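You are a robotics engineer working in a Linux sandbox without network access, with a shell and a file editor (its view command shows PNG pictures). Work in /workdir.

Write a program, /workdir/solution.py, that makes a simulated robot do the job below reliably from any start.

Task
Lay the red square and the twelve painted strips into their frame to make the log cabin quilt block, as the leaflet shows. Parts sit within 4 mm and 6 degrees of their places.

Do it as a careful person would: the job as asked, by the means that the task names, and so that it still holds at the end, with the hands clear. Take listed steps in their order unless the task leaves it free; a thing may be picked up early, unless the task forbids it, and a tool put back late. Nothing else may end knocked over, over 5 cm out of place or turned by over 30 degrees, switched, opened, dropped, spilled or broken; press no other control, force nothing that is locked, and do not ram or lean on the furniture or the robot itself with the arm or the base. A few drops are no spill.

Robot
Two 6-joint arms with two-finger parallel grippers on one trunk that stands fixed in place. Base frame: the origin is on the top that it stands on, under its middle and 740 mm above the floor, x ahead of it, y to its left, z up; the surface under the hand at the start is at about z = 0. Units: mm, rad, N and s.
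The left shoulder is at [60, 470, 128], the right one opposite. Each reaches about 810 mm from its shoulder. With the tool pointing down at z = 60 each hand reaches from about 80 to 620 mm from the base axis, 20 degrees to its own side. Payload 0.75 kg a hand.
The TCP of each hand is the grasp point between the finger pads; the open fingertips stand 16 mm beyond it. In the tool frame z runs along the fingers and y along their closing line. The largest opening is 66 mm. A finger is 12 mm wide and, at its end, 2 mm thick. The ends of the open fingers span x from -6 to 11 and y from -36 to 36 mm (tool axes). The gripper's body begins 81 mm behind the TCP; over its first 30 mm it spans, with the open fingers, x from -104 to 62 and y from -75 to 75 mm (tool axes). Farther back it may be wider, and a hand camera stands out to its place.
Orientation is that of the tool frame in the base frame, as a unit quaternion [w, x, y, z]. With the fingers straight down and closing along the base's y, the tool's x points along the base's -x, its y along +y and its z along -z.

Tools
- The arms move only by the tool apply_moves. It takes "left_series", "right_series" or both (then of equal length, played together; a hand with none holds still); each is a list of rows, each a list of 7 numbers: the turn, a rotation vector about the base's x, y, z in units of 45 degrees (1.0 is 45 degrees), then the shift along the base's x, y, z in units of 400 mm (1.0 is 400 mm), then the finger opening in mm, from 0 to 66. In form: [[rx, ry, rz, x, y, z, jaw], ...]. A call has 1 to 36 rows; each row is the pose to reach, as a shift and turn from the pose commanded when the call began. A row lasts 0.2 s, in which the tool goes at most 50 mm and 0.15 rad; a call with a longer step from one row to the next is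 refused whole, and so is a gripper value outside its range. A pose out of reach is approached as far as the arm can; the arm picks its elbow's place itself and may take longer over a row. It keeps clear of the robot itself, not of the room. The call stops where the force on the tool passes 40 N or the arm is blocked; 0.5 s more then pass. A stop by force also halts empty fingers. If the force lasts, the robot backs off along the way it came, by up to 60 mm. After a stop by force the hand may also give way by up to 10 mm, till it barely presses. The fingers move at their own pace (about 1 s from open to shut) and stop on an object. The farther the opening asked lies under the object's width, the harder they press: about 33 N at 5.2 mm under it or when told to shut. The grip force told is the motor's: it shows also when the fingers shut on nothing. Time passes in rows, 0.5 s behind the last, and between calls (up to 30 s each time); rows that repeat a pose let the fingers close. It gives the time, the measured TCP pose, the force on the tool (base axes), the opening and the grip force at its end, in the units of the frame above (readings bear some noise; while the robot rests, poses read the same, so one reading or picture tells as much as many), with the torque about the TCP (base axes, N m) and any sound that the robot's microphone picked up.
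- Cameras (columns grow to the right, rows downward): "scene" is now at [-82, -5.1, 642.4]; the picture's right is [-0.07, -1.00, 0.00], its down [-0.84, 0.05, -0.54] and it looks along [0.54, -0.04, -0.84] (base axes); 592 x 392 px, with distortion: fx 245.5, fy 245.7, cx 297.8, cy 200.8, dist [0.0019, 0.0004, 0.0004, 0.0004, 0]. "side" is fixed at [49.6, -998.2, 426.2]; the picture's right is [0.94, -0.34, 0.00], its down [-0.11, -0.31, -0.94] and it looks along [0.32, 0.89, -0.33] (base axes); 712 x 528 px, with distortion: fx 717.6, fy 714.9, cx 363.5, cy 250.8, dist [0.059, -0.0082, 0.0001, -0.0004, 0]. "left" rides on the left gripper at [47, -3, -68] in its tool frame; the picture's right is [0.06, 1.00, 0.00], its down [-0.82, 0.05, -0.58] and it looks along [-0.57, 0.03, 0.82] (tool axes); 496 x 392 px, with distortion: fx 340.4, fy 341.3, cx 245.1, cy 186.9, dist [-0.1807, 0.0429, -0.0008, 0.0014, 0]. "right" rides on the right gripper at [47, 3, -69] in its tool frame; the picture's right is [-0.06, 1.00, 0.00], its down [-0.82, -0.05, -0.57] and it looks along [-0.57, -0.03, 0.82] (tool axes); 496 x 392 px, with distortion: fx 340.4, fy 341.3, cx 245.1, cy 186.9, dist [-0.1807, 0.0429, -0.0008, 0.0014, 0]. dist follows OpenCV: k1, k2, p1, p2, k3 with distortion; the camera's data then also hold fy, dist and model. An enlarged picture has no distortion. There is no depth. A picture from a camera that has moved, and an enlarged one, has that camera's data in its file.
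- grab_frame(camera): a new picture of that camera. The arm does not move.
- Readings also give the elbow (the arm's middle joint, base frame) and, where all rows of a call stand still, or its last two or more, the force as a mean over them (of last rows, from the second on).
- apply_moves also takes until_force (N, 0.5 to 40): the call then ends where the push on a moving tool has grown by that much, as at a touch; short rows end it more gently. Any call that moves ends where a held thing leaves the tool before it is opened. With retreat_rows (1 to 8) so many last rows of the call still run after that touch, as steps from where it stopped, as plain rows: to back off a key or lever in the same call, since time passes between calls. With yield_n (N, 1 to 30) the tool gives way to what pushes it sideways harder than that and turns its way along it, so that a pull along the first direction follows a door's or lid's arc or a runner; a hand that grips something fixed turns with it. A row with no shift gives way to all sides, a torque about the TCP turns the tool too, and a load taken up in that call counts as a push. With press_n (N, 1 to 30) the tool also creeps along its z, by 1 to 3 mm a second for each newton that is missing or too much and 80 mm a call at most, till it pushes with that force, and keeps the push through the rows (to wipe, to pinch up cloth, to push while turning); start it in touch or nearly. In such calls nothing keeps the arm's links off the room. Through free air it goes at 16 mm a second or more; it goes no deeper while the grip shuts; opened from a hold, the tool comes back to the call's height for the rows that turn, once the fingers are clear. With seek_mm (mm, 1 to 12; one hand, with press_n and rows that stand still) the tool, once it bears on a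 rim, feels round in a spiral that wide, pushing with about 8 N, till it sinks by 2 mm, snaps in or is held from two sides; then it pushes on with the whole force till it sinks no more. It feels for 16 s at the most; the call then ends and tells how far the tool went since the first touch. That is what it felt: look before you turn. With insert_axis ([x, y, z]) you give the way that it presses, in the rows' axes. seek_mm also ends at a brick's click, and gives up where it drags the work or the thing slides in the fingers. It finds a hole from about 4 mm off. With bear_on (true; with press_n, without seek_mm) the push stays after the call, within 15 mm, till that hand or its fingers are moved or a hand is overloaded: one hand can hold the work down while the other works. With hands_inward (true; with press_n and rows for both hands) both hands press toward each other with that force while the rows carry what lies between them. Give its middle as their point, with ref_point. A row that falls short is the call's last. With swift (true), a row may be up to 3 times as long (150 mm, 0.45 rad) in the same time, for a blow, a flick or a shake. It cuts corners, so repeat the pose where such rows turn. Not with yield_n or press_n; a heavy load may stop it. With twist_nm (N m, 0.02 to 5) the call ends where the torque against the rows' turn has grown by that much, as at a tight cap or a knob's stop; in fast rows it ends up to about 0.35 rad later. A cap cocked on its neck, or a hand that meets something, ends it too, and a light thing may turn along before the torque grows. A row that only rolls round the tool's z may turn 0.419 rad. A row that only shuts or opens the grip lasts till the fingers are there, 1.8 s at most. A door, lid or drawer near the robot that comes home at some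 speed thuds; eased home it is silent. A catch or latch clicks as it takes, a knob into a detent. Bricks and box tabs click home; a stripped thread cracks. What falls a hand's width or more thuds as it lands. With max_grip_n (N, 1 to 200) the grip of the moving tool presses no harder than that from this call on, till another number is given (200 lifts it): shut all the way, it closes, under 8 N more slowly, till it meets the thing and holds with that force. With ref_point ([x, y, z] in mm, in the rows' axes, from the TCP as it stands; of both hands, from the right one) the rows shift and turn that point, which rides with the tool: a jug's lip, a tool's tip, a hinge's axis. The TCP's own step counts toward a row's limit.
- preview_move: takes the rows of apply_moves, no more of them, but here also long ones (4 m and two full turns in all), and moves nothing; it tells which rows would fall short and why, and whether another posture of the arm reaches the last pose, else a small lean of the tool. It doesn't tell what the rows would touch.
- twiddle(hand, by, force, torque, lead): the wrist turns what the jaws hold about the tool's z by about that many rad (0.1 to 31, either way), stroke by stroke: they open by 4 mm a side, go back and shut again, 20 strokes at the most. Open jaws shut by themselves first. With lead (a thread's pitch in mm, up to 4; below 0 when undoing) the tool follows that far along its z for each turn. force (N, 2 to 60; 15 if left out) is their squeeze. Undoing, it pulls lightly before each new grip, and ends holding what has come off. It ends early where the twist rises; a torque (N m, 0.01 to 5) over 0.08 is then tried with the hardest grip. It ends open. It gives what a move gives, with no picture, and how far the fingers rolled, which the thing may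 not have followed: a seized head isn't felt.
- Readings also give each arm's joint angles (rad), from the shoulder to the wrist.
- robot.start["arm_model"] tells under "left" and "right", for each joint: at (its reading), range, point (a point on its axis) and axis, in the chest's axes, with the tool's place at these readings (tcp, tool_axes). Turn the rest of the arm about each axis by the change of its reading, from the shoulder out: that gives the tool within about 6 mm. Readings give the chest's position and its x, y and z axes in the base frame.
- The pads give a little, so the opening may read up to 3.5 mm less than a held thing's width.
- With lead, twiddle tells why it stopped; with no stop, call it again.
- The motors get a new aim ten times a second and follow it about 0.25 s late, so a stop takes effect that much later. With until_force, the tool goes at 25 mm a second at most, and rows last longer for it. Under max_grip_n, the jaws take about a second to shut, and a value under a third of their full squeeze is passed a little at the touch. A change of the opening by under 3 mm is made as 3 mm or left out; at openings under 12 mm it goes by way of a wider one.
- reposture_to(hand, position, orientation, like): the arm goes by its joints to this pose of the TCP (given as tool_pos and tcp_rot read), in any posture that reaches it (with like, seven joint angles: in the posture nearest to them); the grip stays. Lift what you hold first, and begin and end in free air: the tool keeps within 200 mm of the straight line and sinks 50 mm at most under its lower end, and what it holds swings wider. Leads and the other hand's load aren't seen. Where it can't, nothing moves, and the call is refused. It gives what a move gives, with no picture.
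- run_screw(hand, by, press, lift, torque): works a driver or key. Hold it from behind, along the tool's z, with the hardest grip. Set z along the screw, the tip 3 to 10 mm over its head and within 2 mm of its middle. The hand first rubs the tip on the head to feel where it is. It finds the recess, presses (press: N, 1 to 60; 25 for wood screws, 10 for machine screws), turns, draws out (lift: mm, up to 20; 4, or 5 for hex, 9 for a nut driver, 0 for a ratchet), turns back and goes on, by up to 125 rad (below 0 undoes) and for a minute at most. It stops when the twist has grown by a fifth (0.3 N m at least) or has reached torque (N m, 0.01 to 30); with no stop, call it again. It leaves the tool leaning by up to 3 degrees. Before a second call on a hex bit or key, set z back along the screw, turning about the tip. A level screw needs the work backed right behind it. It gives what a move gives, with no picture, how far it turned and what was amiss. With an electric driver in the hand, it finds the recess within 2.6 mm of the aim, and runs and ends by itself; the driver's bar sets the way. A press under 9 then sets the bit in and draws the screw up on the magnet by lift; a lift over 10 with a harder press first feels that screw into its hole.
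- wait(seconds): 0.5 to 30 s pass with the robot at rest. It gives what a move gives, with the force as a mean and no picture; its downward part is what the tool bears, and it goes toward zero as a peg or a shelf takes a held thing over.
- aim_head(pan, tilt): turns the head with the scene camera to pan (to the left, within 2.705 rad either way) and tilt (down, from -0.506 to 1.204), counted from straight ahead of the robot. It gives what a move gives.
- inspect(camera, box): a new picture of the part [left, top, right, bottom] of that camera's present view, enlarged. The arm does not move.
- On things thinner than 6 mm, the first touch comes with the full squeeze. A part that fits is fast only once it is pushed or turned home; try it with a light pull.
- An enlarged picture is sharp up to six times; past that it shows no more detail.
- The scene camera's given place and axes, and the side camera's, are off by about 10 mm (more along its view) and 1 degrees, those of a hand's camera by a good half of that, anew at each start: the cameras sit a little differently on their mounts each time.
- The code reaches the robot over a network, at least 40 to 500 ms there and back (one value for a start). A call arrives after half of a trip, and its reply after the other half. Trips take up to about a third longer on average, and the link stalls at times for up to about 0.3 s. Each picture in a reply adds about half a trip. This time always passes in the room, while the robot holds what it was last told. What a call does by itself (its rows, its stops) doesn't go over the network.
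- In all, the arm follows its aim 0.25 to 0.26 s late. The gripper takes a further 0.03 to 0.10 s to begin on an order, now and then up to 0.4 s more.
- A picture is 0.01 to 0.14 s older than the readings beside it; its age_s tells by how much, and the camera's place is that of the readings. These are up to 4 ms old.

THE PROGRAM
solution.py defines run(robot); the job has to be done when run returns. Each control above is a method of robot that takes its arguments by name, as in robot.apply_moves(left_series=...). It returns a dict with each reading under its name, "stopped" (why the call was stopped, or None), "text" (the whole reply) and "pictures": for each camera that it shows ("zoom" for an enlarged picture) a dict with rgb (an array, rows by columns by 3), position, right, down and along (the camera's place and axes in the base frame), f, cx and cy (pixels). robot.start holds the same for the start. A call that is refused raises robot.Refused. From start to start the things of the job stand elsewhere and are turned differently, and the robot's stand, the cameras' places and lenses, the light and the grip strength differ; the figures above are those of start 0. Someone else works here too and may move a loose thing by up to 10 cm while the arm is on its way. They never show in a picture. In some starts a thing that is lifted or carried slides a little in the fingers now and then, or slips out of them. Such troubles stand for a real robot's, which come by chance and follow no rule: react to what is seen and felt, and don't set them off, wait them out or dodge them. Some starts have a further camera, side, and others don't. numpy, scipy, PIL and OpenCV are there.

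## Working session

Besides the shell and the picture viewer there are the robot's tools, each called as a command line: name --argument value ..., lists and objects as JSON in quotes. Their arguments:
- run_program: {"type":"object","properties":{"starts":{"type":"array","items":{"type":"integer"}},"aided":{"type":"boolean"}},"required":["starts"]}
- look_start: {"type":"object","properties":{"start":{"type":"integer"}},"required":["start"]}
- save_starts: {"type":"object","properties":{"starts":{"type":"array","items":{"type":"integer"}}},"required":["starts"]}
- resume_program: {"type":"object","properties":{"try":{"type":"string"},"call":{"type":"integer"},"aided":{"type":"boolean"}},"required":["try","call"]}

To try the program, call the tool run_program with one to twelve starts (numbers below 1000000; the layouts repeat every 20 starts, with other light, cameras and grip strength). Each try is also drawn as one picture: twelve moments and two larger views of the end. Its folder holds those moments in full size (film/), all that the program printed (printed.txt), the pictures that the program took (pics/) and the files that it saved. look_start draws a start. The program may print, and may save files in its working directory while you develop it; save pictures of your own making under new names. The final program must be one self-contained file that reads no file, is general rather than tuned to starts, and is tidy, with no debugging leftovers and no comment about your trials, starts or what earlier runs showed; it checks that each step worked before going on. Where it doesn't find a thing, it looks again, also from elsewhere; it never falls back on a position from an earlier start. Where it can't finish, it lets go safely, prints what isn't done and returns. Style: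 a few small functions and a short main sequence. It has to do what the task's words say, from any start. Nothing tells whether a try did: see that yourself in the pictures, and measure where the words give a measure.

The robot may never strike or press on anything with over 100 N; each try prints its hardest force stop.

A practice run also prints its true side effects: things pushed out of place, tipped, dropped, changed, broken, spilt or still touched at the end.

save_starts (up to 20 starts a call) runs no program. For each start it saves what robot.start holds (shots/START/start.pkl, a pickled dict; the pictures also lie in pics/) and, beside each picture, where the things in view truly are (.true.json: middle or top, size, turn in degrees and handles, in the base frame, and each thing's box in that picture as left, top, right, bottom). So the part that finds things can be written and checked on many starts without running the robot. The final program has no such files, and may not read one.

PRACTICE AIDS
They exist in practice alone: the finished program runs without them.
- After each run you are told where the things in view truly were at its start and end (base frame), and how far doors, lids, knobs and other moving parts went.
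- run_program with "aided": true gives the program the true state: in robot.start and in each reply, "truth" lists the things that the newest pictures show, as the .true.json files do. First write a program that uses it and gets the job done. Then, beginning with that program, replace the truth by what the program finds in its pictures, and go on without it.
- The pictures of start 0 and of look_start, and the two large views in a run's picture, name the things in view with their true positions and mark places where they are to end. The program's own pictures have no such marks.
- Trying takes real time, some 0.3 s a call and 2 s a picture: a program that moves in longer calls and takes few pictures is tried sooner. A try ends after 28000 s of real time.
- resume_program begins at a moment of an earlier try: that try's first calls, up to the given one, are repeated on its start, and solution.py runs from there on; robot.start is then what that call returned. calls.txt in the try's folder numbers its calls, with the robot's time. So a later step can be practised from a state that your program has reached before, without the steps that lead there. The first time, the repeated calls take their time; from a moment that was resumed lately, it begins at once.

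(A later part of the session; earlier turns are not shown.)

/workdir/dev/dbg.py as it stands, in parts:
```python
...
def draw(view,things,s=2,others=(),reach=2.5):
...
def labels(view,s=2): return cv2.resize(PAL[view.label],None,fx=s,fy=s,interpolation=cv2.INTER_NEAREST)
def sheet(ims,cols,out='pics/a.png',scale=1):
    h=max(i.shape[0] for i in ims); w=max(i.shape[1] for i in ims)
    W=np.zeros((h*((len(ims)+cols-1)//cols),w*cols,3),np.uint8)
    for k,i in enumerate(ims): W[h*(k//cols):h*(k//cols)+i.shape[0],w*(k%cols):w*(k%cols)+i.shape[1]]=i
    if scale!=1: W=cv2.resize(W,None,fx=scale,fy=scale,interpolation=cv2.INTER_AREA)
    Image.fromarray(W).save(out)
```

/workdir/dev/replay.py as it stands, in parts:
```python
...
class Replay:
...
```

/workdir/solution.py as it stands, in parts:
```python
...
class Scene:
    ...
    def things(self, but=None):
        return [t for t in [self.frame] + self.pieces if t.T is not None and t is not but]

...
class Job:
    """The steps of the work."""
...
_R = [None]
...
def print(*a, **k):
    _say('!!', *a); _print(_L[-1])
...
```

```bash
cd /workdir; sed -n 640,1100p src/main.py; cat dev/wrap.py dev/build.sh
```

```text
            if thing.match < .5:
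                thing.T = T
        if sum(thing.seen for thing in things if thing.match > .6) < 40:
            view.T = expected
            return False
        gain = self.doubt @ G.T @ np.linalg.inv(prior)
        change = gain @ between(expected, view.T)
        self.doubt = self.doubt - gain @ (prior - left) @ gain.T
        self.offsets = self.offsets + change[:6]
        self.base, self.tip = pose(change[6:9], change[9:12]) @ self.base, self.tip @ pose(change[12:15], change[15:])
        self.fix = between(self.where(), view.T @ inv(self.mount))
        return True


# ---------------------------------------------------------------- the job

def grips(piece):
    """Ways to take a piece, the best first: their cost and the fingertips' pose on it before and after they shut."""
    axes, size = piece.stance()
    options = []
    for lean, roll, share in product((0, 10, -10, 20, -20, 30, -30), (0, 12, -12, 24, -24), (0, .15, -.15, .3, -.3)):
        height = size[2] / 2 - DEPTH + 2 * abs(np.sin(lean * DEG)) - abs(roll) / 16
        spot, tool = axes @ pose((share * size[0], 0, height)), pose(turn=(0, np.pi + lean * DEG, 0))
        cost = (lean / 13) ** 2 + (share / .18) ** 2 + abs(roll) / 1.5
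        options.append((cost, spot @ pose(turn=(roll * DEG, 0, 0)) @ tool, spot @ tool))
    return sorted(options, key=lambda option: option[0])


def squared(hold):
    """A piece's pose in the hand once the fingers have squared and centred it."""
    axis = hold[:3, abs(hold[1, :3]).argmax()]
    return moved(hold, np.r_[0, -hold[1, 3], 0, np.cross(axis * np.sign(axis[1]), (0, 1, 0))])


def best_view(views, T):
    return min(views, key=lambda view: np.linalg.norm(view.project(T[:3, 3]) / view.size - .5))


class Scene:
    """Where the frame and the pieces are, as the scene camera tells."""

    def __init__(self, robot):
        self.robot, self.frame, self.pieces = robot, make_frame(), make_pieces()
        self.overview = self.fix = None

    def things(self, but=None):
        return [t for t in [self.frame] + self.pieces if t.T is not None and t is not but]

    def zoom(self, middle, half):
        """An enlarged picture of a part of the table."""
        if self.overview is None:
            self.robot.aim_head(pan=-.12, tilt=.95)
            self.overview = View(self.robot.grab_frame(camera='scene')['pictures']['scene'])
        uv = self.overview.project(np.add((*middle, BOARD), list(product((-half, half), (-half, half), [0]))))
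        box = np.r_[np.maximum(uv.min(0), 0), np.minimum(uv.max(0), self.overview.size)].astype(int).tolist()
        view = View(self.robot.inspect(camera='scene', box=box)['pictures']['zoom'], self.overview.grey)
        if self.fix is not None:
            view.T = self.fix @ view.T
        return view

    def find_frame(self, views):
        """Finds the frame; the first time, its known size also sets the scene camera right."""
        frame, first = self.frame, self.fix is None
        T = next(search(views, frame, []), None)
        if T is None:
            raise Setback('the frame is not in sight')
        view, frame.T, frame.slack = best_view(views, T), at_height(T, FLOOR), slack(30, 5)
        given = view.T
        fit(view, [frame], (10, 6, 4, 2.5, 2.5), camera=first * np.diag(slack(8, .6, 8, .6) ** 2))
        if frame.match < .45:
            raise Setback('the frame is not clear')
        if first:
            self.fix, view.T = view.T @ inv(given), given
            for view in views:
                view.T = self.fix @ view.T
        frame.slack = slack(.5, .2)

    def find_pieces(self, views):
        """Finds the pieces that are not laid, the longer of each colour first; those that are not seen get no pose."""
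        loose = [piece for piece in self.pieces if not piece.laid]
        for piece in loose:
            piece.T = None
        for piece in reversed(loose):
            for piece.T in search(views, piece, self.things()):
                if pin_down(best_view(views, piece.T), piece, self.things(piece), 10):
                    break
            else:
                piece.T = None

    def survey(self):
        views = [self.zoom((350, y), 250) for y in (280, -50, -380)]
        before = self.frame.T
        self.find_frame(views)
        for piece in self.pieces:
            if piece.laid:
                piece.T = self.frame.T @ inv(before) @ piece.T
        self.check_block()
        self.find_pieces(views)

    def check_block(self):
        """Measures the frame and the pieces in it; those that are gone no longer count as laid."""
        view, block = self.zoom(self.frame.T[:2, 3], 135), [piece for piece in self.pieces if piece.laid]
        view.shade(self.frame)
        self.frame.slack = slack(3, 1)
        for piece in block:
            piece.T, piece.slack = self.frame.T @ piece.place, slack(3, 2)
        fit(view, [self.frame] + block, (20, 12, 6, 4, 2.5, 2.5))
        self.frame.slack = slack(.5, .2)
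        if self.frame.match < .6:
            raise Setback('the frame has moved')
        for piece in block:
            piece.slack = slack(.7, .5)
            if piece.match < .75:
                piece.laid = pin_down(view, piece, self.things(piece), 20)

    def misfit(self, piece):
        """The pose of a piece in its place."""
        options = [inv(self.frame.T @ piece.place) @ piece.T @ turn for turn in piece.turns()]
        return max(options, key=lambda T: T[0, 0])


class Job:
    """The steps of the work."""

    def __init__(self, robot):
        self.scene, self.arms = Scene(robot), [Arm(robot, 'right'), Arm(robot, 'left')]
        self.frame = self.scene.frame

    def use(self, arm=None):
        for other in self.arms:
            if other is not arm:
                other.park()

    def look(self, arm):
        """Takes a picture with the hand camera and measures the held piece, the arm and what lies round."""
        view = arm.view()
        view.shade(self.frame)
        if piece := arm.held:
            piece.T, piece.slack = arm.where() @ arm.hold, slack(2, 1, 2, 2)
            view.shade(piece)
            fit(view, [piece], (25, 12, 6, 3, 2.5))
            if piece.match < .5:
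                raise Setback(f'the {piece.name} is not well in hand')
            arm.hold = squared(inv(arm.where()) @ piece.T)
            view.label[view.cover(piece)] = BLACK
        arm.sight(view, self.scene.things(arm.held))
        return view

    def watch(self, arm, target, turn=0):
        """Looks at a point of the table from well above."""
        way = target[:2] - arm.points[0, :2]
        spot = arm.points[0, :2] + unit(way) * min(np.linalg.norm(way) - 60, 490)
        self.use(arm)
        arm.jaw = 66
        arm.move(pose((*spot, 160), (0, 0, np.arctan2(way[1], way[0]) + turn)) @ pose(turn=(0, np.pi, 0)))
        return self.look(arm)

    def calibrate(self):
        for arm in self.arms:
            for target, turn in ((self.frame.T[:3, 3], 0), (np.array([400, 280 * arm.side - 50]), 1.5), (self.frame.T[:3, 3], -1)):
                self.watch(arm, target, turn * arm.side)

    def crowding(self, piece, tool):
        """How badly the open fingers at this pose would meet the ground or other things."""
        half = piece.stance()[1][1] / 2
        X = apply(tool, np.array(list(product((-7, 0, 7), (-half - 12, -half - 6, half + 6, half + 12), (0, -8)))))
        others = self.scene.things(piece)
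        inside = (first_hit(others, tool[:3, 3] + (0, 0, 500), X)[1] < 1).any()
        return 6 * inside + 2 * max(0, piece.corners()[:, 2].min() + 1 - X[:, 2].min())

    def plan(self, arm, piece, source, targets):
        """The cheapest way for this arm to carry the piece from source to a target: cost and the grip to take."""
        best = np.inf, None
        for (cost, grip, held), turn in product(grips(piece), piece.turns()):
            if cost < best[0] and (cost := cost + arm.strain(source @ turn @ grip)) < best[0]:
                cost += min(arm.strain(T @ turn @ held) for T in targets)
                if cost < best[0] and (cost := cost + (source is piece.T and self.crowding(piece, source @ turn @ grip))) < best[0]:
                    best = cost, turn @ grip
        return best

    def places(self, piece):
        return [self.frame.T @ piece.place @ turn for turn in piece.turns()]

    def asides(self, arm, piece):
        """Poses on the bare table: between the arms, or for a piece on edge so far tipped that it falls flat."""
        if piece.flat():
            return [pose((135, 0, TABLE + THICK / 2), (0, 0, np.pi / 2)) @ turn for turn in piece.turns()]
        axes, size = piece.stance()
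        way = np.sign(piece.T[:3, 2] @ (piece.T - self.frame.T)[:3, 3]) * arm.side
        height = TABLE + size[1:] @ (np.sin(50 * DEG), np.cos(50 * DEG)) / 2
        return [pose((85, 170 * arm.side, height), (arm.side * 50 * DEG, 0, 0)) @ spin((way < 0) * np.pi) @ axes.T]

    def pick(self, arm, piece, grip):
        """Takes the piece, with a look from above and one from near."""
        self.use(arm)
        width = piece.stance()[1][1]
        for arm.jaw, height in ((66, None), (width + 14, DEPTH + 9)):
            tool = piece.T @ grip
            arm.move(moved(tool, np.r_[-height * tool[:3, 2], 0, 0, 0]) if height else at_height(tool, CRUISE))
            if not pin_down(self.look(arm), piece, self.scene.things(piece), 25):
                raise Setback(f'the {piece.name} is not where it was')
            if np.linalg.norm(between(tool, piece.T @ grip) * (1, 1, 1, 60, 60, 60)) > (8 if height else 25):
                return False
        arm.move(piece.T @ grip, 1.5, 3)
        arm.set_jaw(0)
        if not -4 < arm.width - width < 2:
            raise Setback(f'the fingers missed the {piece.name}')
        arm.held, arm.hold, piece.laid = piece, squared(inv(arm.where()) @ piece.T), False
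        arm.rise()
        return True

    def release(self, arm, play):
        piece = arm.held
        piece.T, piece.slack, arm.held = arm.where() @ arm.hold, slack(4, 3), None
        arm.set_jaw(min(66, arm.width + 1.5 + 2 * play))
        arm.move(arm.where() @ pose((0, 0, -20)))
        arm.rise()

    def put_aside(self, arm, targets):
        tool = min((T @ inv(arm.hold) for T in targets), key=arm.strain)
        arm.move(at_height(tool, CRUISE))
        arm.move(pose((0, 0, 12)) @ tool)
        arm.move(pose((0, 0, 1)) @ tool, 2.5, 3)
        self.release(arm, 4)

    def lay(self, arm):
        """Lowers the held piece beside its place, slides it up to the block and lets it drop in."""
        piece = arm.held
        turn = min(piece.turns(), key=lambda turn: arm.strain(self.frame.T @ piece.place @ turn @ inv(arm.hold)))
        squeeze, along = {PINK: 1, PURPLE: 2}.get(piece.colour, 0), self.lengthwise(piece)

        def tool(out, up):
            return self.frame.T @ piece.place @ pose((along, out, up)) @ turn @ inv(arm.hold)

        def lowest():
            tips = apply(tool(0, 0), np.array(list(product((-4.5, 4.5), [0], [0]))))
            return FLOOR + THICK + 2.3 - tips[:, 2].min()

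        gap = 6 * (piece.colour != RED)
        arm.move(at_height(tool(gap, 0), CRUISE))
        self.look(arm)
        if self.frame.match < .5:
            raise Setback('the frame has moved')
        arm.move(tool(gap, 20))
        self.look(arm)
        if piece.colour == RED:
            arm.move(tool(0, 2), 1.2)
        else:
            up = max(lowest(), 11 if squeeze else 0)
            if arm.move(tool(gap, up), 1.6)[2] < -3:
                raise Setback(f'the {piece.name} came down on something')
            self.look(arm)
            arm.move(tool(-squeeze, up), 1.2, 4)
            if squeeze:
                arm.move(tool(-.5, lowest()), 1.5, 3)
        self.release(arm, 1.5)
        piece.laid = True

    def lengthwise(self, piece):
        """A strip that ends at one wall keeps a little away from it."""
        middle = (piece.place[:3, 3] @ piece.place[:3, 0])
        return -1.2 * np.sign(round(middle)) if abs(middle) + piece.size[0] / 2 > 87 else 0

    def bring(self, piece):
        """One carry: into the frame where an arm can do that with ease, else to where the other arm can."""
        plans = []
        for arm in self.arms:
            asides = self.asides(arm, piece)
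            cost, grip = self.plan(arm, piece, piece.T, asides)
            if piece.flat():
                cost += 4 + min(self.plan(other, piece, asides[0], self.places(piece))[0] for other in self.arms)
                plans.append((*self.plan(arm, piece, piece.T, self.places(piece)), arm, None))
            plans.append((cost, grip, arm, asides))
        _, grip, arm, asides = min(plans, key=lambda plan: plan[0])
        if grip is None:
            raise Setback(f'the {piece.name} is out of reach')
        if not self.pick(arm, piece, grip):
            arm.rise()
        elif asides:
            self.put_aside(arm, asides)
        else:
            self.lay(arm)
            self.use()
            self.scene.check_block()

    def recover(self):
        for arm in self.arms:
            if arm.held and arm.width > 10:
                arm.rise()
                self.put_aside(arm, self.asides(arm, arm.held))
            elif arm.jaw == 0:
                arm.held = None
                arm.set_jaw(min(66, arm.width + 5))
        self.use()
        self.scene.survey()


def run(robot):
    job = Job(robot)
    job.recover()
    job.calibrate()
    for piece in job.scene.pieces:
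        for _ in range(6):
            try:
                if piece.T is None:
                    raise Setback(f'the {piece.name} is not in sight')
                job.bring(piece)
                if piece.laid:
                    break
            except Setback as setback:
                print(setback)
                job.recover()
    job.use()


# ---- development wrapper
import pickle as _pk, time as _time, traceback as _tb
np.set_printoptions(precision=1, suppress=True, linewidth=200)
_D = np.array([1, 1, 1, DEG, DEG, DEG])
class _Rec:
    def __init__(s, robot):
        s.robot, s.start, s.Refused, s.log, s.n, s.truth = robot, robot.start, robot.Refused, [], 0, {}
        s.t = 0
    def __getattr__(s, name):
        def call(**kw):
            r = getattr(s.robot, name)(**kw)
            s.n += 1
            s.t = r.get('t', s.t)
            for t in r.get('truth') or []: s.truth[t['name'].replace('center', 'red').replace('quilt block ', '')] = t
            c = {k: v for k, v in r.items() if k != 'pictures'}
            c['pictures'] = {k: {a: b for a, b in p.items() if a != 'rgb'} for k, p in (r.get('pictures') or {}).items()}
            s.log.append((name, kw, c))
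            return r
        return call
_R = [None]
_L = []
def _say(*a): _L.append(' '.join((f'[{_R[0].n}] ' + ' '.join(map(str, a))).split()).replace('[ ', '['))
_print = print
def print(*a, **k):
    _say('!!', *a); _print(_L[-1])
def _hook(cls, name, after):
    old = getattr(cls, name)
    def new(self, *a, **k):
        n0 = _R[0].n
        out = old(self, *a, **k)
        after(self, out, _R[0].n - n0, *a, **k)
        return out
    setattr(cls, name, new)
def _sh(n): return ''.join(w[:1] if w in ('short', 'long') else w[:3] for w in n.split()[:2]) if 'strip' in n else n[:5]
def _show(t): return f'{_sh(t.name)} ' + ('None' if t.T is None else f'{t.T[:3,3]} {heading(t.T)/DEG:.1f} tilt {np.arccos(min(1,abs(t.T[2,2])))/DEG:.0f} m{t.match:.2f}')
def _survey(job, out, n, *a, **k):
    for t in [job.frame] + [p for p in job.pieces if not p.laid]:
        tr = _R[0].truth.get(t.name)
        _say('  survey', _show(t), '' if tr is None or t.T is None else f'err {t.T[:3,3]-tr["centre"]}')
_hook(Scene, 'survey', _survey)
_old_sight = Arm.sight
def _sight(arm, view, things, *a, **k):
    arm.fix = np.zeros(6); T0 = arm.where()
    ok = _old_sight(arm, view, things, *a, **k)
    _say('  sight', arm.hand, ok, 'at', arm.where()[:3, 3], 'innov', between(T0, arm.where()) / _D, 'fix', arm.fix / _D,
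         ' '.join(f'{_sh(t.name)}:{t.seen}/{t.match:.2f}' for t in things if view.shows(t)))
    if arm.held:
        g = inv(arm.hold)
        _say('    hold', g[:3, 3], 'rot', cv2.Rodrigues(arm.hold[:3, :3] @ (np.diag([-1, 1, -1.]) if arm.hold[1, 1] > 0 else np.diag([1, -1, -1.])))[0].ravel() / DEG, f'm {arm.held.seen}/{arm.held.match:.2f} w {arm.width}')
    return ok
Arm.sight = _sight
_hook(Arm, 'move', lambda arm, out, n, T, within=None, tries=0, **k: within and _say('    move', arm.hand, T[:3, 3], 'n', n, 'err', between(T, arm.where()) / _D, f'F{arm.borne:.0f}'))
_hook(Arm, 'set_jaw', lambda arm, out, n, o: _say('    jaw', o, arm.width))
def _pick(job, out, n, arm, piece, grip, *a):
    _say('PICKED' if out else 'REPLAN', arm.hand, _show(piece), 'grip', grip[:3, 3], f'lean {np.arcsin(grip[0,2])/DEG:.0f} roll {np.arcsin(grip[1,2])/DEG:.0f}', 'hold', out and inv(arm.hold)[:3, 3])
_hook(Job, 'pick', _pick)
def _true(sc, p):
    t, f = _R[0].truth.get(p.name), _R[0].truth.get('frame')
    if not t: return ''
    F = pose((*f['centre'][:2], 24), (0, 0, ((f['yaw'] + 45) % 90 - 45) * DEG))
    e = apply(inv(F @ p.place), np.array(t['centre'], float))
    return f"={e[0]:.0f},{e[1]:.0f}" + (f",z{e[2]:.0f}" if abs(e[2]) > 1 else '') + (f"t{t['tilt']}" if t['tilt'] > 1 else '')
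def _blk(sc, out, n, *a, **k):
    def one(p):
        e = between(np.eye(4), sc.misfit(p)) / _D
        return f"{_sh(p.name)[:4].strip()}({e[0]:.1f},{e[1]:.1f},{e[5]:.0f}d" + (f",z{e[2]:.0f},r{e[3]:.0f},p{e[4]:.0f}" if abs(e[2:5]).max() > .5 else '') + f" m{p.match*100:.0f}){_true(sc, p)}"
    _say('BLOCK', _show(sc.frame), ' '.join(one(p) for p in sc.pieces if p.laid))
_hook(Scene, 'check_block', _blk)
_run = run
def run(robot):
    _R[0] = rec = _Rec(robot)
    t0 = _time.process_time()
    try:
        _run(rec)
    except Exception:
        _print(_tb.format_exc()[-900:]); _say(_tb.format_exc())
    _say('cpu', _time.process_time() - t0)
    open('log.txt', 'w').write('\n'.join(_L) + '\n')
    if getattr(robot, 'replay', False) is not True:
        _pk.dump(dict(start=robot.start, log=rec.log), open('rec.pkl', 'wb'))
cd /workdir; cat src/main.py dev/wrap.py > solution.py; python -c "import solution"
```

run_program --starts '[0,1,15]' --aided true

```text
start 0: the program ran to its end; ended at 735 s after 373 calls; force stops 0; side effects: none; picture: runs/012_start0/film.png
truly, at the start (base frame, mm): quilt block frame middle [390.0, -90.0, 23.0], turned 90.0 degrees; center square middle [280.0, 235.0, 21.0], turned 137.0 degrees; short cream strip middle [294.0, -331.0, 21.0], turned -93.0 degrees; long cream strip middle [253.0, 299.0, 21.0], turned 164.0 degrees; short teal strip middle [203.0, -69.0, 21.0], turned -32.0 degrees; long teal strip middle [461.0, -518.0, 21.0], turned 39.0 degrees; short yellow strip middle [495.0, 76.0, 21.0], turned -22.0 degrees; long yellow strip middle [334.0, -265.0, 21.0], turned -90.0 degrees; short blue strip middle [435.0, 135.0, 21.0], turned -178.0 degrees; long blue strip middle [400.0, -375.0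, 21.0], turned -167.0 degrees; short pink strip middle [479.0, 218.0, 21.0], turned -49.0 degrees; long pink strip middle [450.0, -315.0, 21.0], turned 179.0 degrees; short purple strip middle [348.0, 332.0, 21.0], turned 99.0 degrees; long purple strip middle [405.0, -425.0, 21.0], turned 179.0 degrees; barn quilt project board middle [375.0, -90.0, 7.0], turned -90.0 degrees; log cabin leaflet middle [690.0, -90.0, 133.0], turned -90.0 degrees
truly, at the end (base frame, mm): quilt block frame middle [390.0, -90.0, 23.0], turned 90.0 degrees; center square middle [390.0, -90.0, 32.0], turned -90.0 degrees; short cream strip middle [390.0, -123.0, 32.0], turned -180.0 degrees; long cream strip middle [423.0, -101.0, 32.0], turned 90.0 degrees; short teal strip middle [401.0, -57.0, 32.0], turned 180.0 degrees; long teal strip middle [358.0, -90.0, 32.0], turned 90.0 degrees; short yellow strip middle [391.0, -145.0, 32.0], turned 180.0 degrees; long yellow strip middle [445.0, -101.0, 32.0], turned -90.0 degrees; short blue strip middle [402.0, -35.0, 32.0], turned 180.0 degrees; long blue strip middle [336.0, -90.0, 32.0], turned -90.0 degrees; short pink strip middle [391.0, -167.0, 32.0], turned 180.0 degrees; long pink strip middle [468.0, -101.0, 32.0], turned -90.0 degrees; short purple strip middle [402.0, -13.0, 32.0], turned 180.0 degrees; long purple strip middle [313.0, -90.0, 32.0], turned -90.0 degrees; barn quilt project board middle [375.0, -90.0, 7.0], turned -90.0 degrees; red cloth weight middle [663.0, 238.0, 50.0], turned 90.0 degrees
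[81] !! the long cream strip is not where it was
[91] !! the long cream strip is not where it was
[101] !! the long cream strip is not where it was

start 1: the program ran to its end; ended at 675 s after 380 calls; force stops 0; side effects: none; picture: runs/012_start1/film.png
truly, at the start (base frame, mm): quilt block frame middle [314.0, 34.0, 23.0], turned 4.0 degrees; center square middle [204.0, 218.0, 21.0], turned 32.0 degrees; short cream strip middle [192.0, -183.0, 21.0], turned -22.0 degrees; long cream strip middle [230.0, 366.0, 21.0], turned -128.0 degrees; short teal strip middle [246.0, -303.0, 21.0], turned -179.0 degrees; long teal strip middle [483.0, -422.0, 21.0], turned -131.0 degrees; short yellow strip middle [435.0, 180.0, 21.0], turned 178.0 degrees; long yellow strip middle [380.0, -165.0, 21.0], turned 165.0 degrees; short blue strip middle [435.0, 235.0, 21.0], turned -178.0 degrees; long blue strip middle [341.0, -451.0, 11.0], turned -2.0 degrees; short pink strip middle [440.0, 290.0, 21.0], turned -179.0 degrees; long pink strip middle [450.0, -215.0, 21.0], turned 179.0 degrees; short purple strip middle [489.0, 375.0, 21.0], turned 175.0 degrees; long purple strip middle [492.0, -328.0, 21.0], turned -175.0 degrees; barn quilt project board middle [375.0, 10.0, 7.0], turned -90.0 degrees; red cloth weight middle [663.0, 338.0, 50.0], turned 90.0 degrees
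truly, at the end (base frame, mm): quilt block frame middle [314.0, 33.0, 23.0], turned 4.0 degrees; center square middle [314.0, 33.0, 32.0], turned 4.0 degrees; short cream strip middle [317.0, 0.0, 32.0], turned 4.0 degrees; long cream strip middle [348.0, 24.0, 32.0], turned 94.0 degrees; short teal strip middle [323.0, 66.0, 32.0], turned 4.0 degrees; long teal strip middle [282.0, 30.0, 32.0], turned -86.0 degrees; short yellow strip middle [319.0, -22.0, 32.0], turned -176.0 degrees; long yellow strip middle [370.0, 26.0, 32.0], turned -85.0 degrees; short blue strip middle [322.0, 88.0, 32.0], turned -176.0 degrees; long blue strip middle [260.0, 28.0, 32.0], turned 94.0 degrees; short pink strip middle [321.0, -44.0, 32.0], turned -176.0 degrees; long pink strip middle [392.0, 27.0, 32.0], turned 94.0 degrees; short purple strip middle [320.0, 111.0, 34.0], turned -176.0 degrees; long purple strip middle [238.0, 28.0, 32.0], turned -86.0 degrees; red cloth weight middle [663.0, 338.0, 50.0], turned 90.0 degrees; loom shuttle middle [630.0, -693.0, 109.0], turned -90.0 degrees
[29] !! the red square is not where it was
[77] !! the long cream strip is not where it was
[294] !! the frame has moved
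[314] !! the frame has moved

start 15: the program ran to its end; ended at 1857 s after 888 calls; force stops 1, the hardest at 44 N; side effects: none; picture: runs/012_start15/film.png
truly, at the start (base frame, mm): quilt block frame middle [411.0, -83.0, 23.0], turned 82.0 degrees; center square middle [181.0, 57.0, 19.0], turned 81.0 degrees; short cream strip middle [225.0, -259.0, 21.0], turned 64.0 degrees; long cream strip middle [235.0, 195.0, 21.0], turned 28.0 degrees; short teal strip middle [234.0, -333.0, 21.0], turned -180.0 degrees; long teal strip middle [438.0, -536.0, 19.0], turned -123.0 degrees; short yellow strip middle [509.0, 75.0, 21.0], turned -156.0 degrees; long yellow strip middle [508.0, -230.0, 21.0], turned -179.0 degrees; short blue strip middle [435.0, 135.0, 21.0], turned -178.0 degrees; long blue strip middle [489.0, -379.0, 21.0], turned 178.0 degrees; short pink strip middle [506.0, 241.0, 21.0], turned 28.0 degrees; long pink strip middle [419.0, -319.0, 21.0], turned -11.0 degrees; short purple strip middle [328.0, 274.0, 21.0], turned -88.0 degrees; long purple strip middle [405.0, -425.0, 21.0], turned 179.0 degrees; barn quilt project board middle [375.0, -90.0, 7.0], turned -90.0 degrees; red cloth weight middle [663.0, 238.0, 50.0], turned 90.0 degrees
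truly, at the end (base frame, mm): quilt block frame middle [411.0, -83.0, 23.0], turned 82.0 degrees; center square middle [177.0, 68.0, 17.0], turned 90.0 degrees; short cream strip middle [225.0, -259.0, 21.0], turned 64.0 degrees; long cream strip middle [68.0, -2.0, 8.0], turned -90.0 degrees; short teal strip middle [90.0, -19.0, 8.0], turned -90.0 degrees; long teal strip middle [174.0, -32.0, 8.0], turned -90.0 degrees; short yellow strip middle [147.0, 2.0, 8.0], turned 91.0 degrees; long yellow strip middle [111.0, -17.0, 8.0], turned -90.0 degrees; short blue strip middle [435.0, 135.0, 21.0], turned -178.0 degrees; long blue strip middle [147.0, -10.0, 22.0], turned -91.0 degrees; short pink strip middle [506.0, 241.0, 21.0], turned 28.0 degrees; long pink strip middle [419.0, -319.0, 21.0], turned -11.0 degrees; short purple strip middle [328.0, 274.0, 21.0], turned -88.0 degrees; long purple strip middle [147.0, -14.0, 37.0], turned -91.0 degrees; red cloth weight middle [663.0, 238.0, 50.0], turned 90.0 degrees; barn quilt project board middle [375.0, -90.0, 7.0], turned -90.0 degrees
ot where it was
[137] !! the long cream strip is not where it was
[144] !! the long cream strip is not where it was
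[151] !! the long cream strip is not where it was
[158] !! the long cream strip is not where it was
[172] !! the frame has moved
[192] !! the frame has moved
[212] !! the frame has moved
[232] !! the frame has moved
[252] !! the frame has moved
[272] !! the frame has moved
[292] !! the frame has moved
[305] !! the long teal strip is not where it was
[312] !! the long teal strip is not where it was
[319] !! the long teal strip is not where it was
[326] !! the long teal strip is not where it was
[349] !! the left arm stopped: stopped in row 7 (left hand): the force on the tool passed its limit at 44 N (the readings are from after the stop); the commanded pose is now the measured one
[381] !! the short yellow strip is not where it was
[402] !! the frame has moved
[422] !! the frame has moved
[442] !! the long yellow strip is not well in hand
[467] !! the fingers missed the long yellow strip
[479] !! the short blue strip is not where it was
[486] !! the short blue strip is not where it was
[493] !! the short blue strip is not where it was
[500] !! the short blue strip is not where it was
[507] !! the short blue strip is not where it was
[514] !! the short blue strip is not where it was
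[528] !! the frame has moved
[550] !! the frame has moved
[572] !! the frame has moved
[593] !! the frame has moved
[620] !! the frame has moved
[633] !! the short pink strip is not where it was
[640] !! the short pink strip is not where it was
[647] !! the short pink strip is not where it was
[654] !! the short pink strip is not where it was
[661] !! the short pink strip is not where it was
[668] !! the short pink strip is not where it was
[675] !! the long pink strip is not where it was
[682] !! the long pink strip is not where it was
[689] !! the long pink strip is not where it was
[696] !! the long pink strip is not where it was
[703] !! the long pink strip is not where it was
[710] !! the long pink strip is not where it was
[728] !! the fingers missed the short purple strip
[743] !! the fingers missed the short purple strip
[758] !! the fingers missed the short purple strip
[773] !! the fingers missed the short purple strip
[788] !! the fingers missed the short purple strip
[803] !! the fingers missed the short purple strip
[828] !! the frame has moved
[848] !! the frame has moved
[862] !! the long purple strip is not where it was
[877] !! the frame has moved
```

```bash
cd /workdir; head -c 9000 runs/012_start15/log.txt
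```

```text
[10] BLOCK frame [399.6 -67.3 24. ] -7.6 tilt 0 m0.98
[10] survey frame [399.6 -67.3 24. ] -7.6 tilt 0 m0.98 err [-11.4 15.7 1. ]
[10] survey red s [168.9 72.1 17.4] -9.7 tilt 20 m0.99 err [-12.1 15.1 -1.6]
[10] survey scre [213.8 -244.2 20.5] 64.0 tilt 0 m1.00 err [-11.2 14.8 -0.5]
[10] survey lcre [222.4 210.6 20.5] 28.3 tilt 0 m1.00 err [-12.6 15.6 -0.5]
[10] survey stea [439.3 -500.4 24.1] -13.3 tilt 32 m0.67 err [205.3 -167.4 3.1]
[10] survey ltea [222.1 -315.7 25.1] -12.1 tilt 24 m0.86 err [-215.9 220.3 6.1]
[10] survey syel [496.1 89.9 22.6] 23.2 tilt 11 m0.95 err [-12.9 14.9 1.6]
[10] survey lyel [497.1 -213.6 20.5] 1.4 tilt 0 m0.86 err [-10.9 16.4 -0.5]
[10] survey sblu [423.2 151.6 20.5] 2.6 tilt 0 m0.95 err [-11.8 16.6 -0.5]
[10] survey lblu [478.1 -362.4 20.5] -1.7 tilt 0 m0.99 err [-10.9 16.6 -0.5]
[10] survey spin [494.3 258.3 20.5] 28.3 tilt 0 m1.00 err [-11.7 17.3 -0.5]
[10] survey lpin [408.2 -303.1 20.5] -10.5 tilt 0 m0.95 err [-10.8 15.9 -0.5]
[10] survey spur [315.6 290.6 20.5] 92.3 tilt 0 m0.99 err [-12.4 16.6 -0.5]
[10] survey lpur [394.6 -408.8 20.5] -0.8 tilt 0 m0.99 err [-10.4 16.2 -0.5]
[12] sight right True at [348.7 -84.7 156.6] innov [-10.9 27.9 -2. 2.6 -4.6 -0.1] fix [0.6 -0.5 -0.5 -0.2 -0.2 -0.1] frame:112/0.54 syel:91/0.74 lyel:125/0.86 sblu:127/0.94 spin:0/0.00 spur:0/0.00
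[14] sight right True at [334.8 -351.6 165.8] innov [-8.7 0.7 3.7 -0.8 -0.3 -0.3] fix [-0. -0. 0.2 -0.1 -0. -0. ] stea:50/0.52 lblu:65/0.61 lpin:20/0.20 lpur:184/0.97
[17] sight right True at [358.2 -113.4 157.4] innov [-2. -0.4 -0.9 -0.8 -0.7 -0.5] fix [0. -0.2 -0.4 -0.1 -0. -0.1] frame:103/0.47 red s:16/0.16 lcre:0/0.00 syel:0/0.00 sblu:122/1.00 spin:0/0.00 spur:123/0.91
[20] sight left True at [314.4 72.9 160.4] innov [-6.6 17.3 0.9 3.2 -3.4 0.4] fix [-0. 0.2 -0.3 0.1 -0. -0. ] frame:343/0.97 ltea:0/0.00 syel:0/0.00 lyel:122/0.96 sblu:91/0.81 lblu:96/0.91 lpin:168/0.89 lpur:104/1.00
[22] sight left True at [352.7 266.5 163.8] innov [1.4 2.1 2.9 0.4 -0.2 0. ] fix [0. 0.1 0.2 0.1 -0. 0. ] sblu:18/1.00 spin:53/0.95 spur:102/1.00
[25] sight left True at [320.8 54.8 159. ] innov [0.1 -0.5 -0.8 -0.2 0. 0. ] fix [0. -0.1 -0.1 -0. 0. 0. ] frame:209/0.97 red s:13/0.21 scre:46/1.00 stea:0/0.00 ltea:19/0.15 lyel:13/0.76 lblu:0/0.00 lpin:67/0.87 lpur:104/1.00
[28] sight right True at [167.6 69.6 74. ] innov [-0.4 -1.4 -0.7 -0.2 0.1 0.1] fix [-0.1 -0.1 -0.1 -0.1 0. 0. ] red s:15/0.36 lcre:0/0.00 sblu:5/1.00 spin:0/0.00 spur:185/0.99
[28] !! the red square is not where it was
[33] BLOCK frame [399.6 -67.3 24. ] -7.6 tilt 0 m0.99
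[33] survey frame [399.6 -67.3 24. ] -7.6 tilt 0 m0.99 err [-11.4 15.7 1. ]
[33] survey red s [169.9 71.9 15.1] -10.2 tilt 16 m0.97 err [-11.1 14.9 -3.9]
[33] survey scre [213.8 -244.2 20.5] 63.9 tilt 0 m1.00 err [-11.2 14.8 -0.5]
[33] survey lcre [222.5 210.6 20.5] 28.3 tilt 0 m1.00 err [-12.5 15.6 -0.5]
[33] survey stea [223.2 -318.1 20.5] 0.4 tilt 0 m0.99 err [-10.8 14.9 -0.5]
[33] survey ltea [433.2 -523.6 12.9] 46.1 tilt 10 m0.87 err [-4.8 12.4 -6.1]
[33] survey syel [496.1 89.8 22.7] 23.2 tilt 11 m0.94 err [-12.9 14.8 1.7]
[33] survey lyel [494.2 -214.5 23.8] 1.4 tilt 18 m0.93 err [-13.8 15.5 2.8]
[33] survey sblu [423.1 151.6 20.5] 2.6 tilt 0 m0.92 err [-11.9 16.6 -0.5]
[33] survey lblu [478.1 -362.4 20.5] -1.6 tilt 0 m0.99 err [-10.9 16.6 -0.5]
[33] survey spin [494.3 258.3 20.5] 28.3 tilt 0 m1.00 err [-11.7 17.3 -0.5]
[33] survey lpin [408.2 -303.1 20.5] -10.5 tilt 0 m0.95 err [-10.8 15.9 -0.5]
[33] survey spur [315.6 290.5 20.5] 92.3 tilt 0 m0.99 err [-12.4 16.5 -0.5]
[33] survey lpur [394.5 -408.8 20.5] -0.8 tilt 0 m1.00 err [-10.5 16.2 -0.5]
[35] sight right True at [170.3 72.2 73.8] innov [0.8 0.6 -0.2 -0. -0.1 -0.1] fix [0.2 0.1 -0. -0. -0.1 -0. ] red s:22/0.52 lcre:0/0.00 sblu:0/0.00 spin:0/0.00 spur:185/0.99
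[37] sight right True at [162.4 70.6 30.4] innov [0.2 -0.2 0.2 0. -0. 0.1] fix [0. 0. 0. 0. -0. 0.] red s:40/0.53 lcre:0/0.00 sblu:0/0.00 spin:0/0.00 spur:113/0.98
[37] REPLAN right red s [167.8 71.3 18.9] -12.2 tilt 29 m0.67 grip [0. 0. 0.5] lean 0 roll 0 hold False
[40] sight right True at [166.2 72.5 75.9] innov [0. 0. 0.4 0. -0.1 -0.1] fix [0.1 0. 0.1 0. -0.1 -0. ] frame:1/0.11 red s:36/0.61 lcre:0/0.00 syel:4/0.22 sblu:0/0.00 spin:0/0.00 spur:186/0.99
[40] !! the red square is not where it was
[45] BLOCK frame [399.6 -67.3 24. ] -7.6 tilt 0 m0.99
[45] survey frame [399.6 -67.3 24. ] -7.6 tilt 0 m0.99 err [-11.4 15.7 1. ]
[45] survey red s [169.3 71.8 17.1] -10.8 tilt 21 m0.99 err [-11.7 14.8 -1.9]
[45] survey scre [213.8 -244.2 20.5] 63.9 tilt 0 m1.00 err [-11.2 14.8 -0.5]
[45] survey lcre [222.4 210.6 20.5] 28.3 tilt 0 m1.00 err [-12.6 15.6 -0.5]
[45] survey stea [223.2 -318.1 20.5] 0.3 tilt 0 m0.99 err [-10.8 14.9 -0.5]
[45] survey ltea [433.1 -523.6 13. ] 46.2 tilt 11 m0.87 err [-4.9 12.4 -6. ]
[45] survey syel [496.2 89.9 22.7] 23.2 tilt 11 m0.96 err [-12.8 14.9 1.7]
[45] survey lyel [494.4 -214.5 23.7] 1.4 tilt 18 m0.94 err [-13.6 15.5 2.7]
[45] survey sblu [423.1 151.6 20.5] 2.6 tilt 0 m0.95 err [-11.9 16.6 -0.5]
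[45] survey lblu [478.1 -362.4 20.5] -1.6 tilt 0 m0.99 err [-10.9 16.6 -0.5]
[45] survey spin [494.2 258.2 20.5] 28.3 tilt 0 m0.99 err [-11.8 17.2 -0.5]
[45] survey lpin [408.2 -303.1 20.5] -10.5 tilt 0 m0.95 err [-10.8 15.9 -0.5]
[45] survey spur [315.7 290.5 20.5] 92.3 tilt 0 m0.99 err [-12.3 16.5 -0.5]
[45] survey lpur [394.5 -408.8 20.5] -0.8 tilt 0 m0.99 err [-10.5 16.2 -0.5]
[47] sight right True at [168. 70.5 74.4] innov [0.2 0.2 0. 0. -0.1 -0. ] fix [0.1 0.1 0.1 0. -0.1 -0. ] frame:6/0.75 red s:15/0.34 lcre:0/0.00 sblu:0/0.00 spin:0/0.00 spur:186/0.99
[47] !! the red square is not where it was
[52] BLOCK frame [399.6 -67.3 24. ] -7.6 tilt 0 m0.98
[52] survey frame [399.6 -67.3 24. ] -7.6 tilt 0 m0.98 err [-11.4 15.7 1. ]
[52] survey red s [169.4 71.8 17.1] -11.0 tilt 21 m1.00 err [-11.6 14.8 -1.9]
[52] survey scre [213.8 -244.2 20.5] 64.0 tilt 0 m1.00 err [-11.2 14.8 -0.5]
[52] survey lcre [222.4 210.5 20.5] 28.3 tilt 0 m1.00 err [-12.6 15.5 -0.5]
[52] survey stea [223.2 -318.1 20.5] 0.3 tilt 0 m1.00 err [-10.8 14.9 -0.5]
[52] survey ltea [433.1 -523.5 13. ] 46.1 tilt 11 m0.88 err [-4.9 12.5 -6. ]
[52] survey syel [496.2 89.9 22.7] 23.2 tilt 11 m0.95 err [-12.8 14.9 1.7]
[52] survey lyel [494.3 -214.5 23.8] 1.4 tilt 18 m0.93 err [-13.7 15.5 2.8]
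[52] survey sblu [423.2 151.6 20.5] 2.6 tilt 0 m0.94 err [-11.8 16.6 -0.5]
[52] survey lblu [478.1 -362.4 20.5] -1.6 tilt 0 m0.99 err [-10.9 16.6 -0.5]
[52] survey spin [494.3 258.3 20.5] 28.3 tilt 0 m0.99 err [-11.7 17.3 -0.5]
[52] survey lpin [408.2 -303.1 20.5] -10.5 tilt 0 m0.95 err [-10.8 15.9 -0.5]
[52] survey spur [315.6 290.6 20.5] 92.3 tilt 0 m0.99 err [-12.4 16.6 -0.5]
[52] survey lpur [394.6 -408.8 20.5] -0.8 tilt 0 m0.99 err [-10.4 16.2 -0.5]
[54] sight right True at [167. 70.9 74.1] innov [0.1 0.1 -0.2 -0. -0. 0. ] fix [0. 0. -0.1 -0. 0. 0. ] frame:6/0.75 red s:25/0.57 lcre:0/0.00 sblu:0/0.00 spin:0/0.00 spur:186/0.99
[54] !! the red square is not where it was
[59] BLOCK frame [399.6 -67.4 24. ] -7.6 tilt 0 m0.99
[59] survey frame [399.6 -67.4 24. ] -7.6 tilt 0 m0.99 err [-11.4 15.6 1. ]
[59] survey red s [169.3 71.8 16.9] -10.9 tilt 21 m1.00 err [-11.7 14.8 -2.1]
[59] survey scre [213.8 -244.2 20.5] 63.9 tilt 0 m1.00 err [-11.2 14.8 -0.5]
[59] survey lcre [222.4 210.5 20.5] 28.3 tilt 0 m1.00 err [-12.6 15.5 -0.5]
[59] survey stea [223.2 -318.1 20.5] 0.4 tilt 0 m0.99 err [-10.8 14.9 -0.5]
[59] survey ltea [433.2 -523.7 12.8] 45.9 tilt 11 m0.88 err [-4.8 12.3 -6.2]
[59] survey syel [496.1 89.8 22.7] 23.2 tilt 11 m0.95 err [-12.9 14.8 1.7]
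[59] survey lyel [494.5 -214.5 23.7] 1.4 tilt 18 m0.94 err [-13.5 15.5 2.7]
[59] survey sblu [423.2 151.6 20.5] 2.7 tilt 0 m0.93 err [-11.8 16.6 -0.5]
[59] survey lblu [478.1 -362.4 20.5] -1.7 tilt 0 m0.99 err [-10.9 16.6 -0.5]
[59] survey spin [494.3 258.3 20.5] 28.3 tilt 0 m0.98 err [-11.7 17.3 -0.5]
[59] survey lpin [408.2 -303.1 20.5] -10.5 tilt 0 m0.95 err [-10.8 15.9 -0.5]
[59] survey spur [315.6 290.6 20.5] 92.4 tilt 0 m0.99 err [-12.4 16.6 -0.5]
[59] survey lpur [394.5 -408.8 20.5] -0.8 tilt 0 m1.00 err [-10.5 16.2 -0.5]
[61] sight right True at [167.7 71.6 74. ] innov [0.2 0.1 0. -0. -0.1 -0. ] fix [0.1 0. 0. -0. -0.1 -0. ] frame:5/0.83 red s:20/0.47 lcre:0/0.00 sblu:0/0.00 spin:0/0.00 spur:186/0.99
[61] !! the red square is not where it was
[66] BLOCK frame [399.6 -67.3 24. ] -7.6 tilt 0 m0.99
[66] survey frame [399.6 -67.3 24. ] -7.6 tilt 0 m0.99 err [-11.4 15.7 1. ]
[66] survey red s [168.8 72. 17.7] -9.7 tilt 20 m0.96 err [-12.2 15. -1.3]
[66] survey scre [213.8 -244.2 20.5] 63.9 tilt 0 m1.00 err [-11.2 14.8 -0.5]
[66] survey lcre [222.4 210.5 20.5] 28.3 tilt 0 m1.00 err [-12.6 15.5 -0.5]
[66] survey stea [223.2 -318.1 20.5] 0.3 tilt 0 m0.99 err [-10.8 14.9 -0.5]
[66] survey ltea [433.3 -523.7 12.8] 45.8 tilt 11 m0.88 err [-4.7 12.3 -6.2]
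[66] survey syel [496.1 89.9 22.6] 23.2 tilt 11 m0.95 err [-12.9 14.9 1.6]
[66] survey lyel [494.3 -214.5 23.8] 1.4 tilt 18 m0.92 
```

View /workdir/runs/012_start0/film.png

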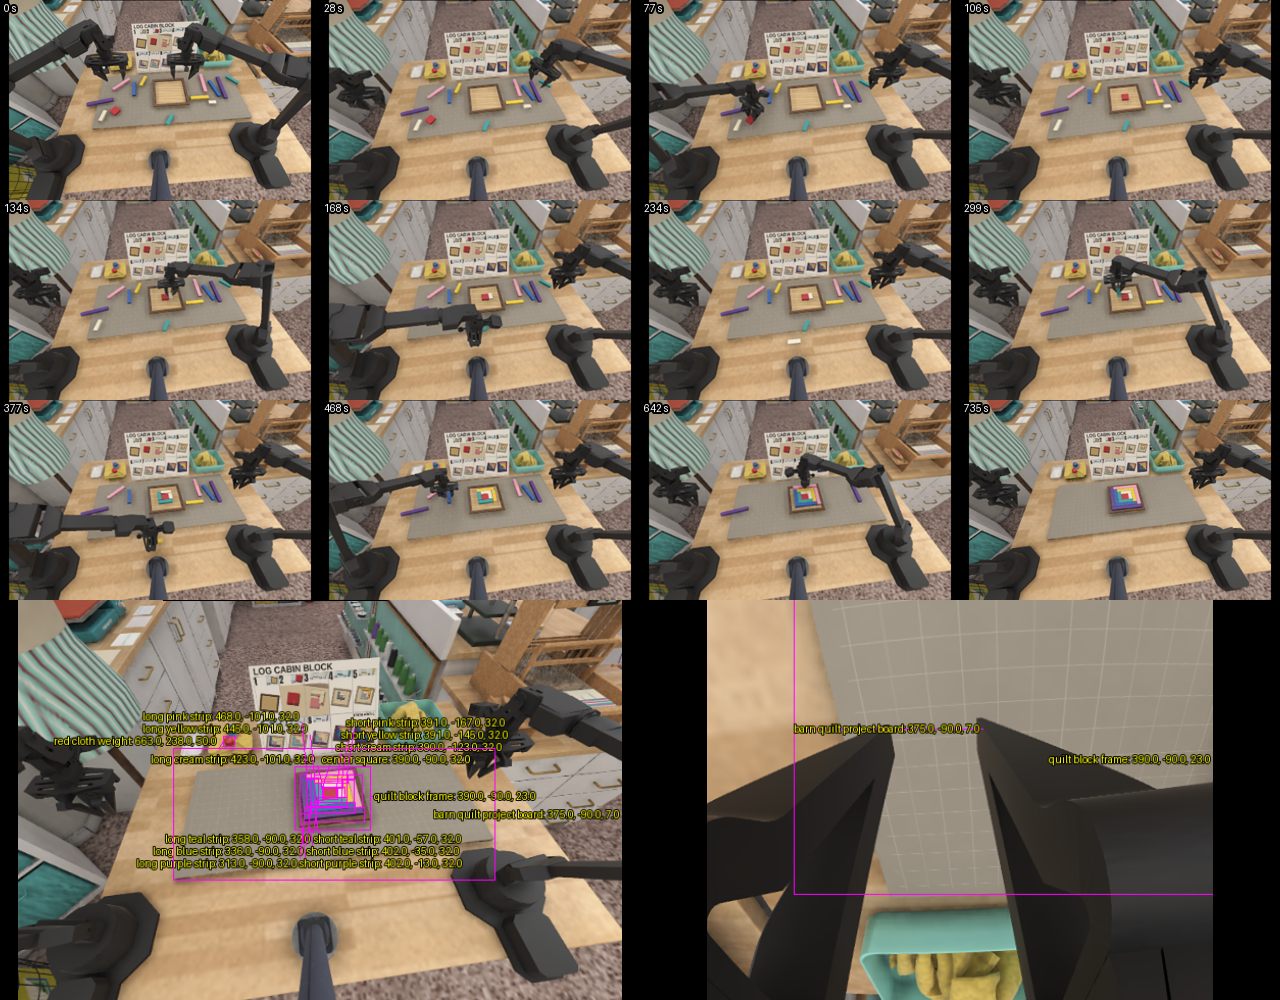

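```bash
cd /workdir; cat dev/replay.py dev/dbg.py dev/d1.py; ls runs/012_start15 runs/012_start15/pics | head -40
```

```text
"""replay a recorded run offline: python dev/replay.py RUN [ncalls]"""
import sys, pickle, glob, json, numpy as np
from PIL import Image
class Done(BaseException): pass
class Replay:
    replay=True
    class Refused(Exception): pass
    def __init__(s, run, stop=10**9, strict=False):
        d=pickle.load(open(f'/workdir/runs/{run}/rec.pkl','rb'))
        s.start,s.log,s.i,s.stop,s.strict=d['start'],d['log'],0,stop,strict
        s.files=sorted([f for f in glob.glob(f'/workdir/runs/{run}/pics/*.png') if not f.split('/')[-1].startswith('000_')], key=lambda f:int(f.split('/')[-1].split('_')[0]))
        s.k=0
    def __getattr__(s,name):
        def call(**kw):
            if s.i>=min(len(s.log),s.stop): raise Done()
            n,k,r=s.log[s.i]; s.i+=1
            if n!=name: print('DIVERGED at',s.i,n,name); raise Done()
            r=dict(r); r['pictures']={c:dict(p) for c,p in r['pictures'].items()}
            for c,p in r['pictures'].items():
                s.last=s.files[s.k]; p['rgb']=np.array(Image.open(s.files[s.k]).convert('RGB')); s.k+=1
            return r
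        return call
def picfile(run,call):
    r=Replay(run); k=sum(len(x[2]['pictures']) for x in r.log[:call-1]); return r.files[k]
if __name__=='__main__':
    sys.path.insert(0,'/workdir'); import solution
    try: solution.run(Replay(sys.argv[1], int(sys.argv[2]) if len(sys.argv)>2 else 10**9))
    except Done: pass
import numpy as np, cv2, pickle, json, sys
from PIL import Image
sys.path[:0]=['/workdir','/workdir/dev']
import solution as S
from replay import *
np.set_printoptions(precision=1,suppress=True,linewidth=200)
PAL=np.array([(128,128,128),(255,0,0),(255,255,255),(0,200,180),(255,255,0),(0,60,255),(255,150,220),(140,0,220),(130,60,0),(0,0,0),(190,190,190)],np.uint8)
def draw(view,things,s=2,others=(),reach=2.5):
    im=cv2.resize(np.clip(view.raw,0,255).astype(np.uint8),None,fx=s,fy=s,interpolation=cv2.INTER_CUBIC)
    things=[t for t in things if view.shows(t)]
    if things:
        owner,X,slope,off,w=S.find_edges(view,things,list(others),reach)
        if len(X):
            for p,o,ww in zip((view.project(X)+.5)*s-.5,off,w):
                cv2.circle(im,(int(round(p[0])),int(round(p[1]))),1 if s<3 else 2,(255,0,0) if ww==0 else (0,255,0) if abs(o)<1.2 else (255,0,255),-1)
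    return im
def labels(view,s=2): return cv2.resize(PAL[view.label],None,fx=s,fy=s,interpolation=cv2.INTER_NEAREST)
def sheet(ims,cols,out='pics/a.png',scale=1):
    h=max(i.shape[0] for i in ims); w=max(i.shape[1] for i in ims)
    W=np.zeros((h*((len(ims)+cols-1)//cols),w*cols,3),np.uint8)
    for k,i in enumerate(ims): W[h*(k//cols):h*(k//cols)+i.shape[0],w*(k%cols):w*(k%cols)+i.shape[1]]=i
    if scale!=1: W=cv2.resize(W,None,fx=scale,fy=scale,interpolation=cv2.INTER_AREA)
    Image.fromarray(W).save(out)
# draw the fit after look() at the given call numbers: d1.py RUN n n n
from dbg import *
want=list(map(int,sys.argv[2:])); ims=[]
old=S.Job.look
def look(job,arm,*a,**k):
    try: v=old(job,arm,*a,**k)
    finally: pass
    if S._R[0].n in want:
        ims.append(draw(v,job.things(arm.held))); ims.append(labels(v)); pickle.dump((v.raw,v.rgb,v.label),open(f'pics/v{S._R[0].n}.pkl','wb'))
    return v
S.Job.look=look
S._say=lambda *a:None
try: S.run(Replay(sys.argv[1],max(want)+1))
except Done: pass
sheet(ims,2,scale=.75)
runs/012_start15:
calls.txt
film
film.png
log.txt
pics
printed.txt
rec.pkl
solution.py

runs/012_start15/pics:
000_left.json
000_left.png
000_right.json
000_right.png
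000_scene.json
000_scene.png
000_side.json
000_side.png
007_scene.json
007_scene.png
008_zoom.json
008_zoom.png
009_zoom.json
009_zoom.png
010_zoom.json
010_zoom.png
011_zoom.json
011_zoom.png
014_right.json
014_right.png
017_right.json
017_right.png
021_right.json
021_right.png
025_left.json
025_left.png
028_left.json
028_left.png
032_left.json
```

```bash
cd /workdir; cat > dev/d1.py <<'E'
# draw the fit after look() at the given call numbers: d1.py RUN n n n   (uses the run's own solution.py)
import sys, importlib.util
run=sys.argv[1]
spec=importlib.util.spec_from_file_location('solution',f'/workdir/runs/{run}/solution.py'); m=importlib.util.module_from_spec(spec); sys.modules['solution']=m; spec.loader.exec_module(m)
from dbg import *
want=list(map(int,sys.argv[2:])); ims=[]
old=S.Job.look
def look(job,arm,*a,**k):
    v=old(job,arm,*a,**k)
    if S._R[0].n in want:
        ims.append(draw(v,job.scene.things(arm.held))); ims.append(labels(v)); pickle.dump((v.raw,v.rgb,v.label),open(f'pics/v{S._R[0].n}.pkl','wb'))
        print(S._R[0].n, 'grey', v.grey)
    return v
S.Job.look=look
S._say=lambda *a:None
S._print=lambda *a:None
try: S.run(Replay(run,max(want)+1))
except Done: pass
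sheet(ims,4,scale=.45)
E
time python dev/d1.py 012_start15 12 14 17 20 28 37
```

```text
12 grey [212.2 175.2 135.1]
14 grey [212.2 175.2 135.1]
17 grey [212.2 175.2 135.1]
20 grey [150.4 156.7 157.6]
28 grey [212.2 175.2 135.1]
real	0m11.197s
user	0m11.421s
sys	0m0.364s
```

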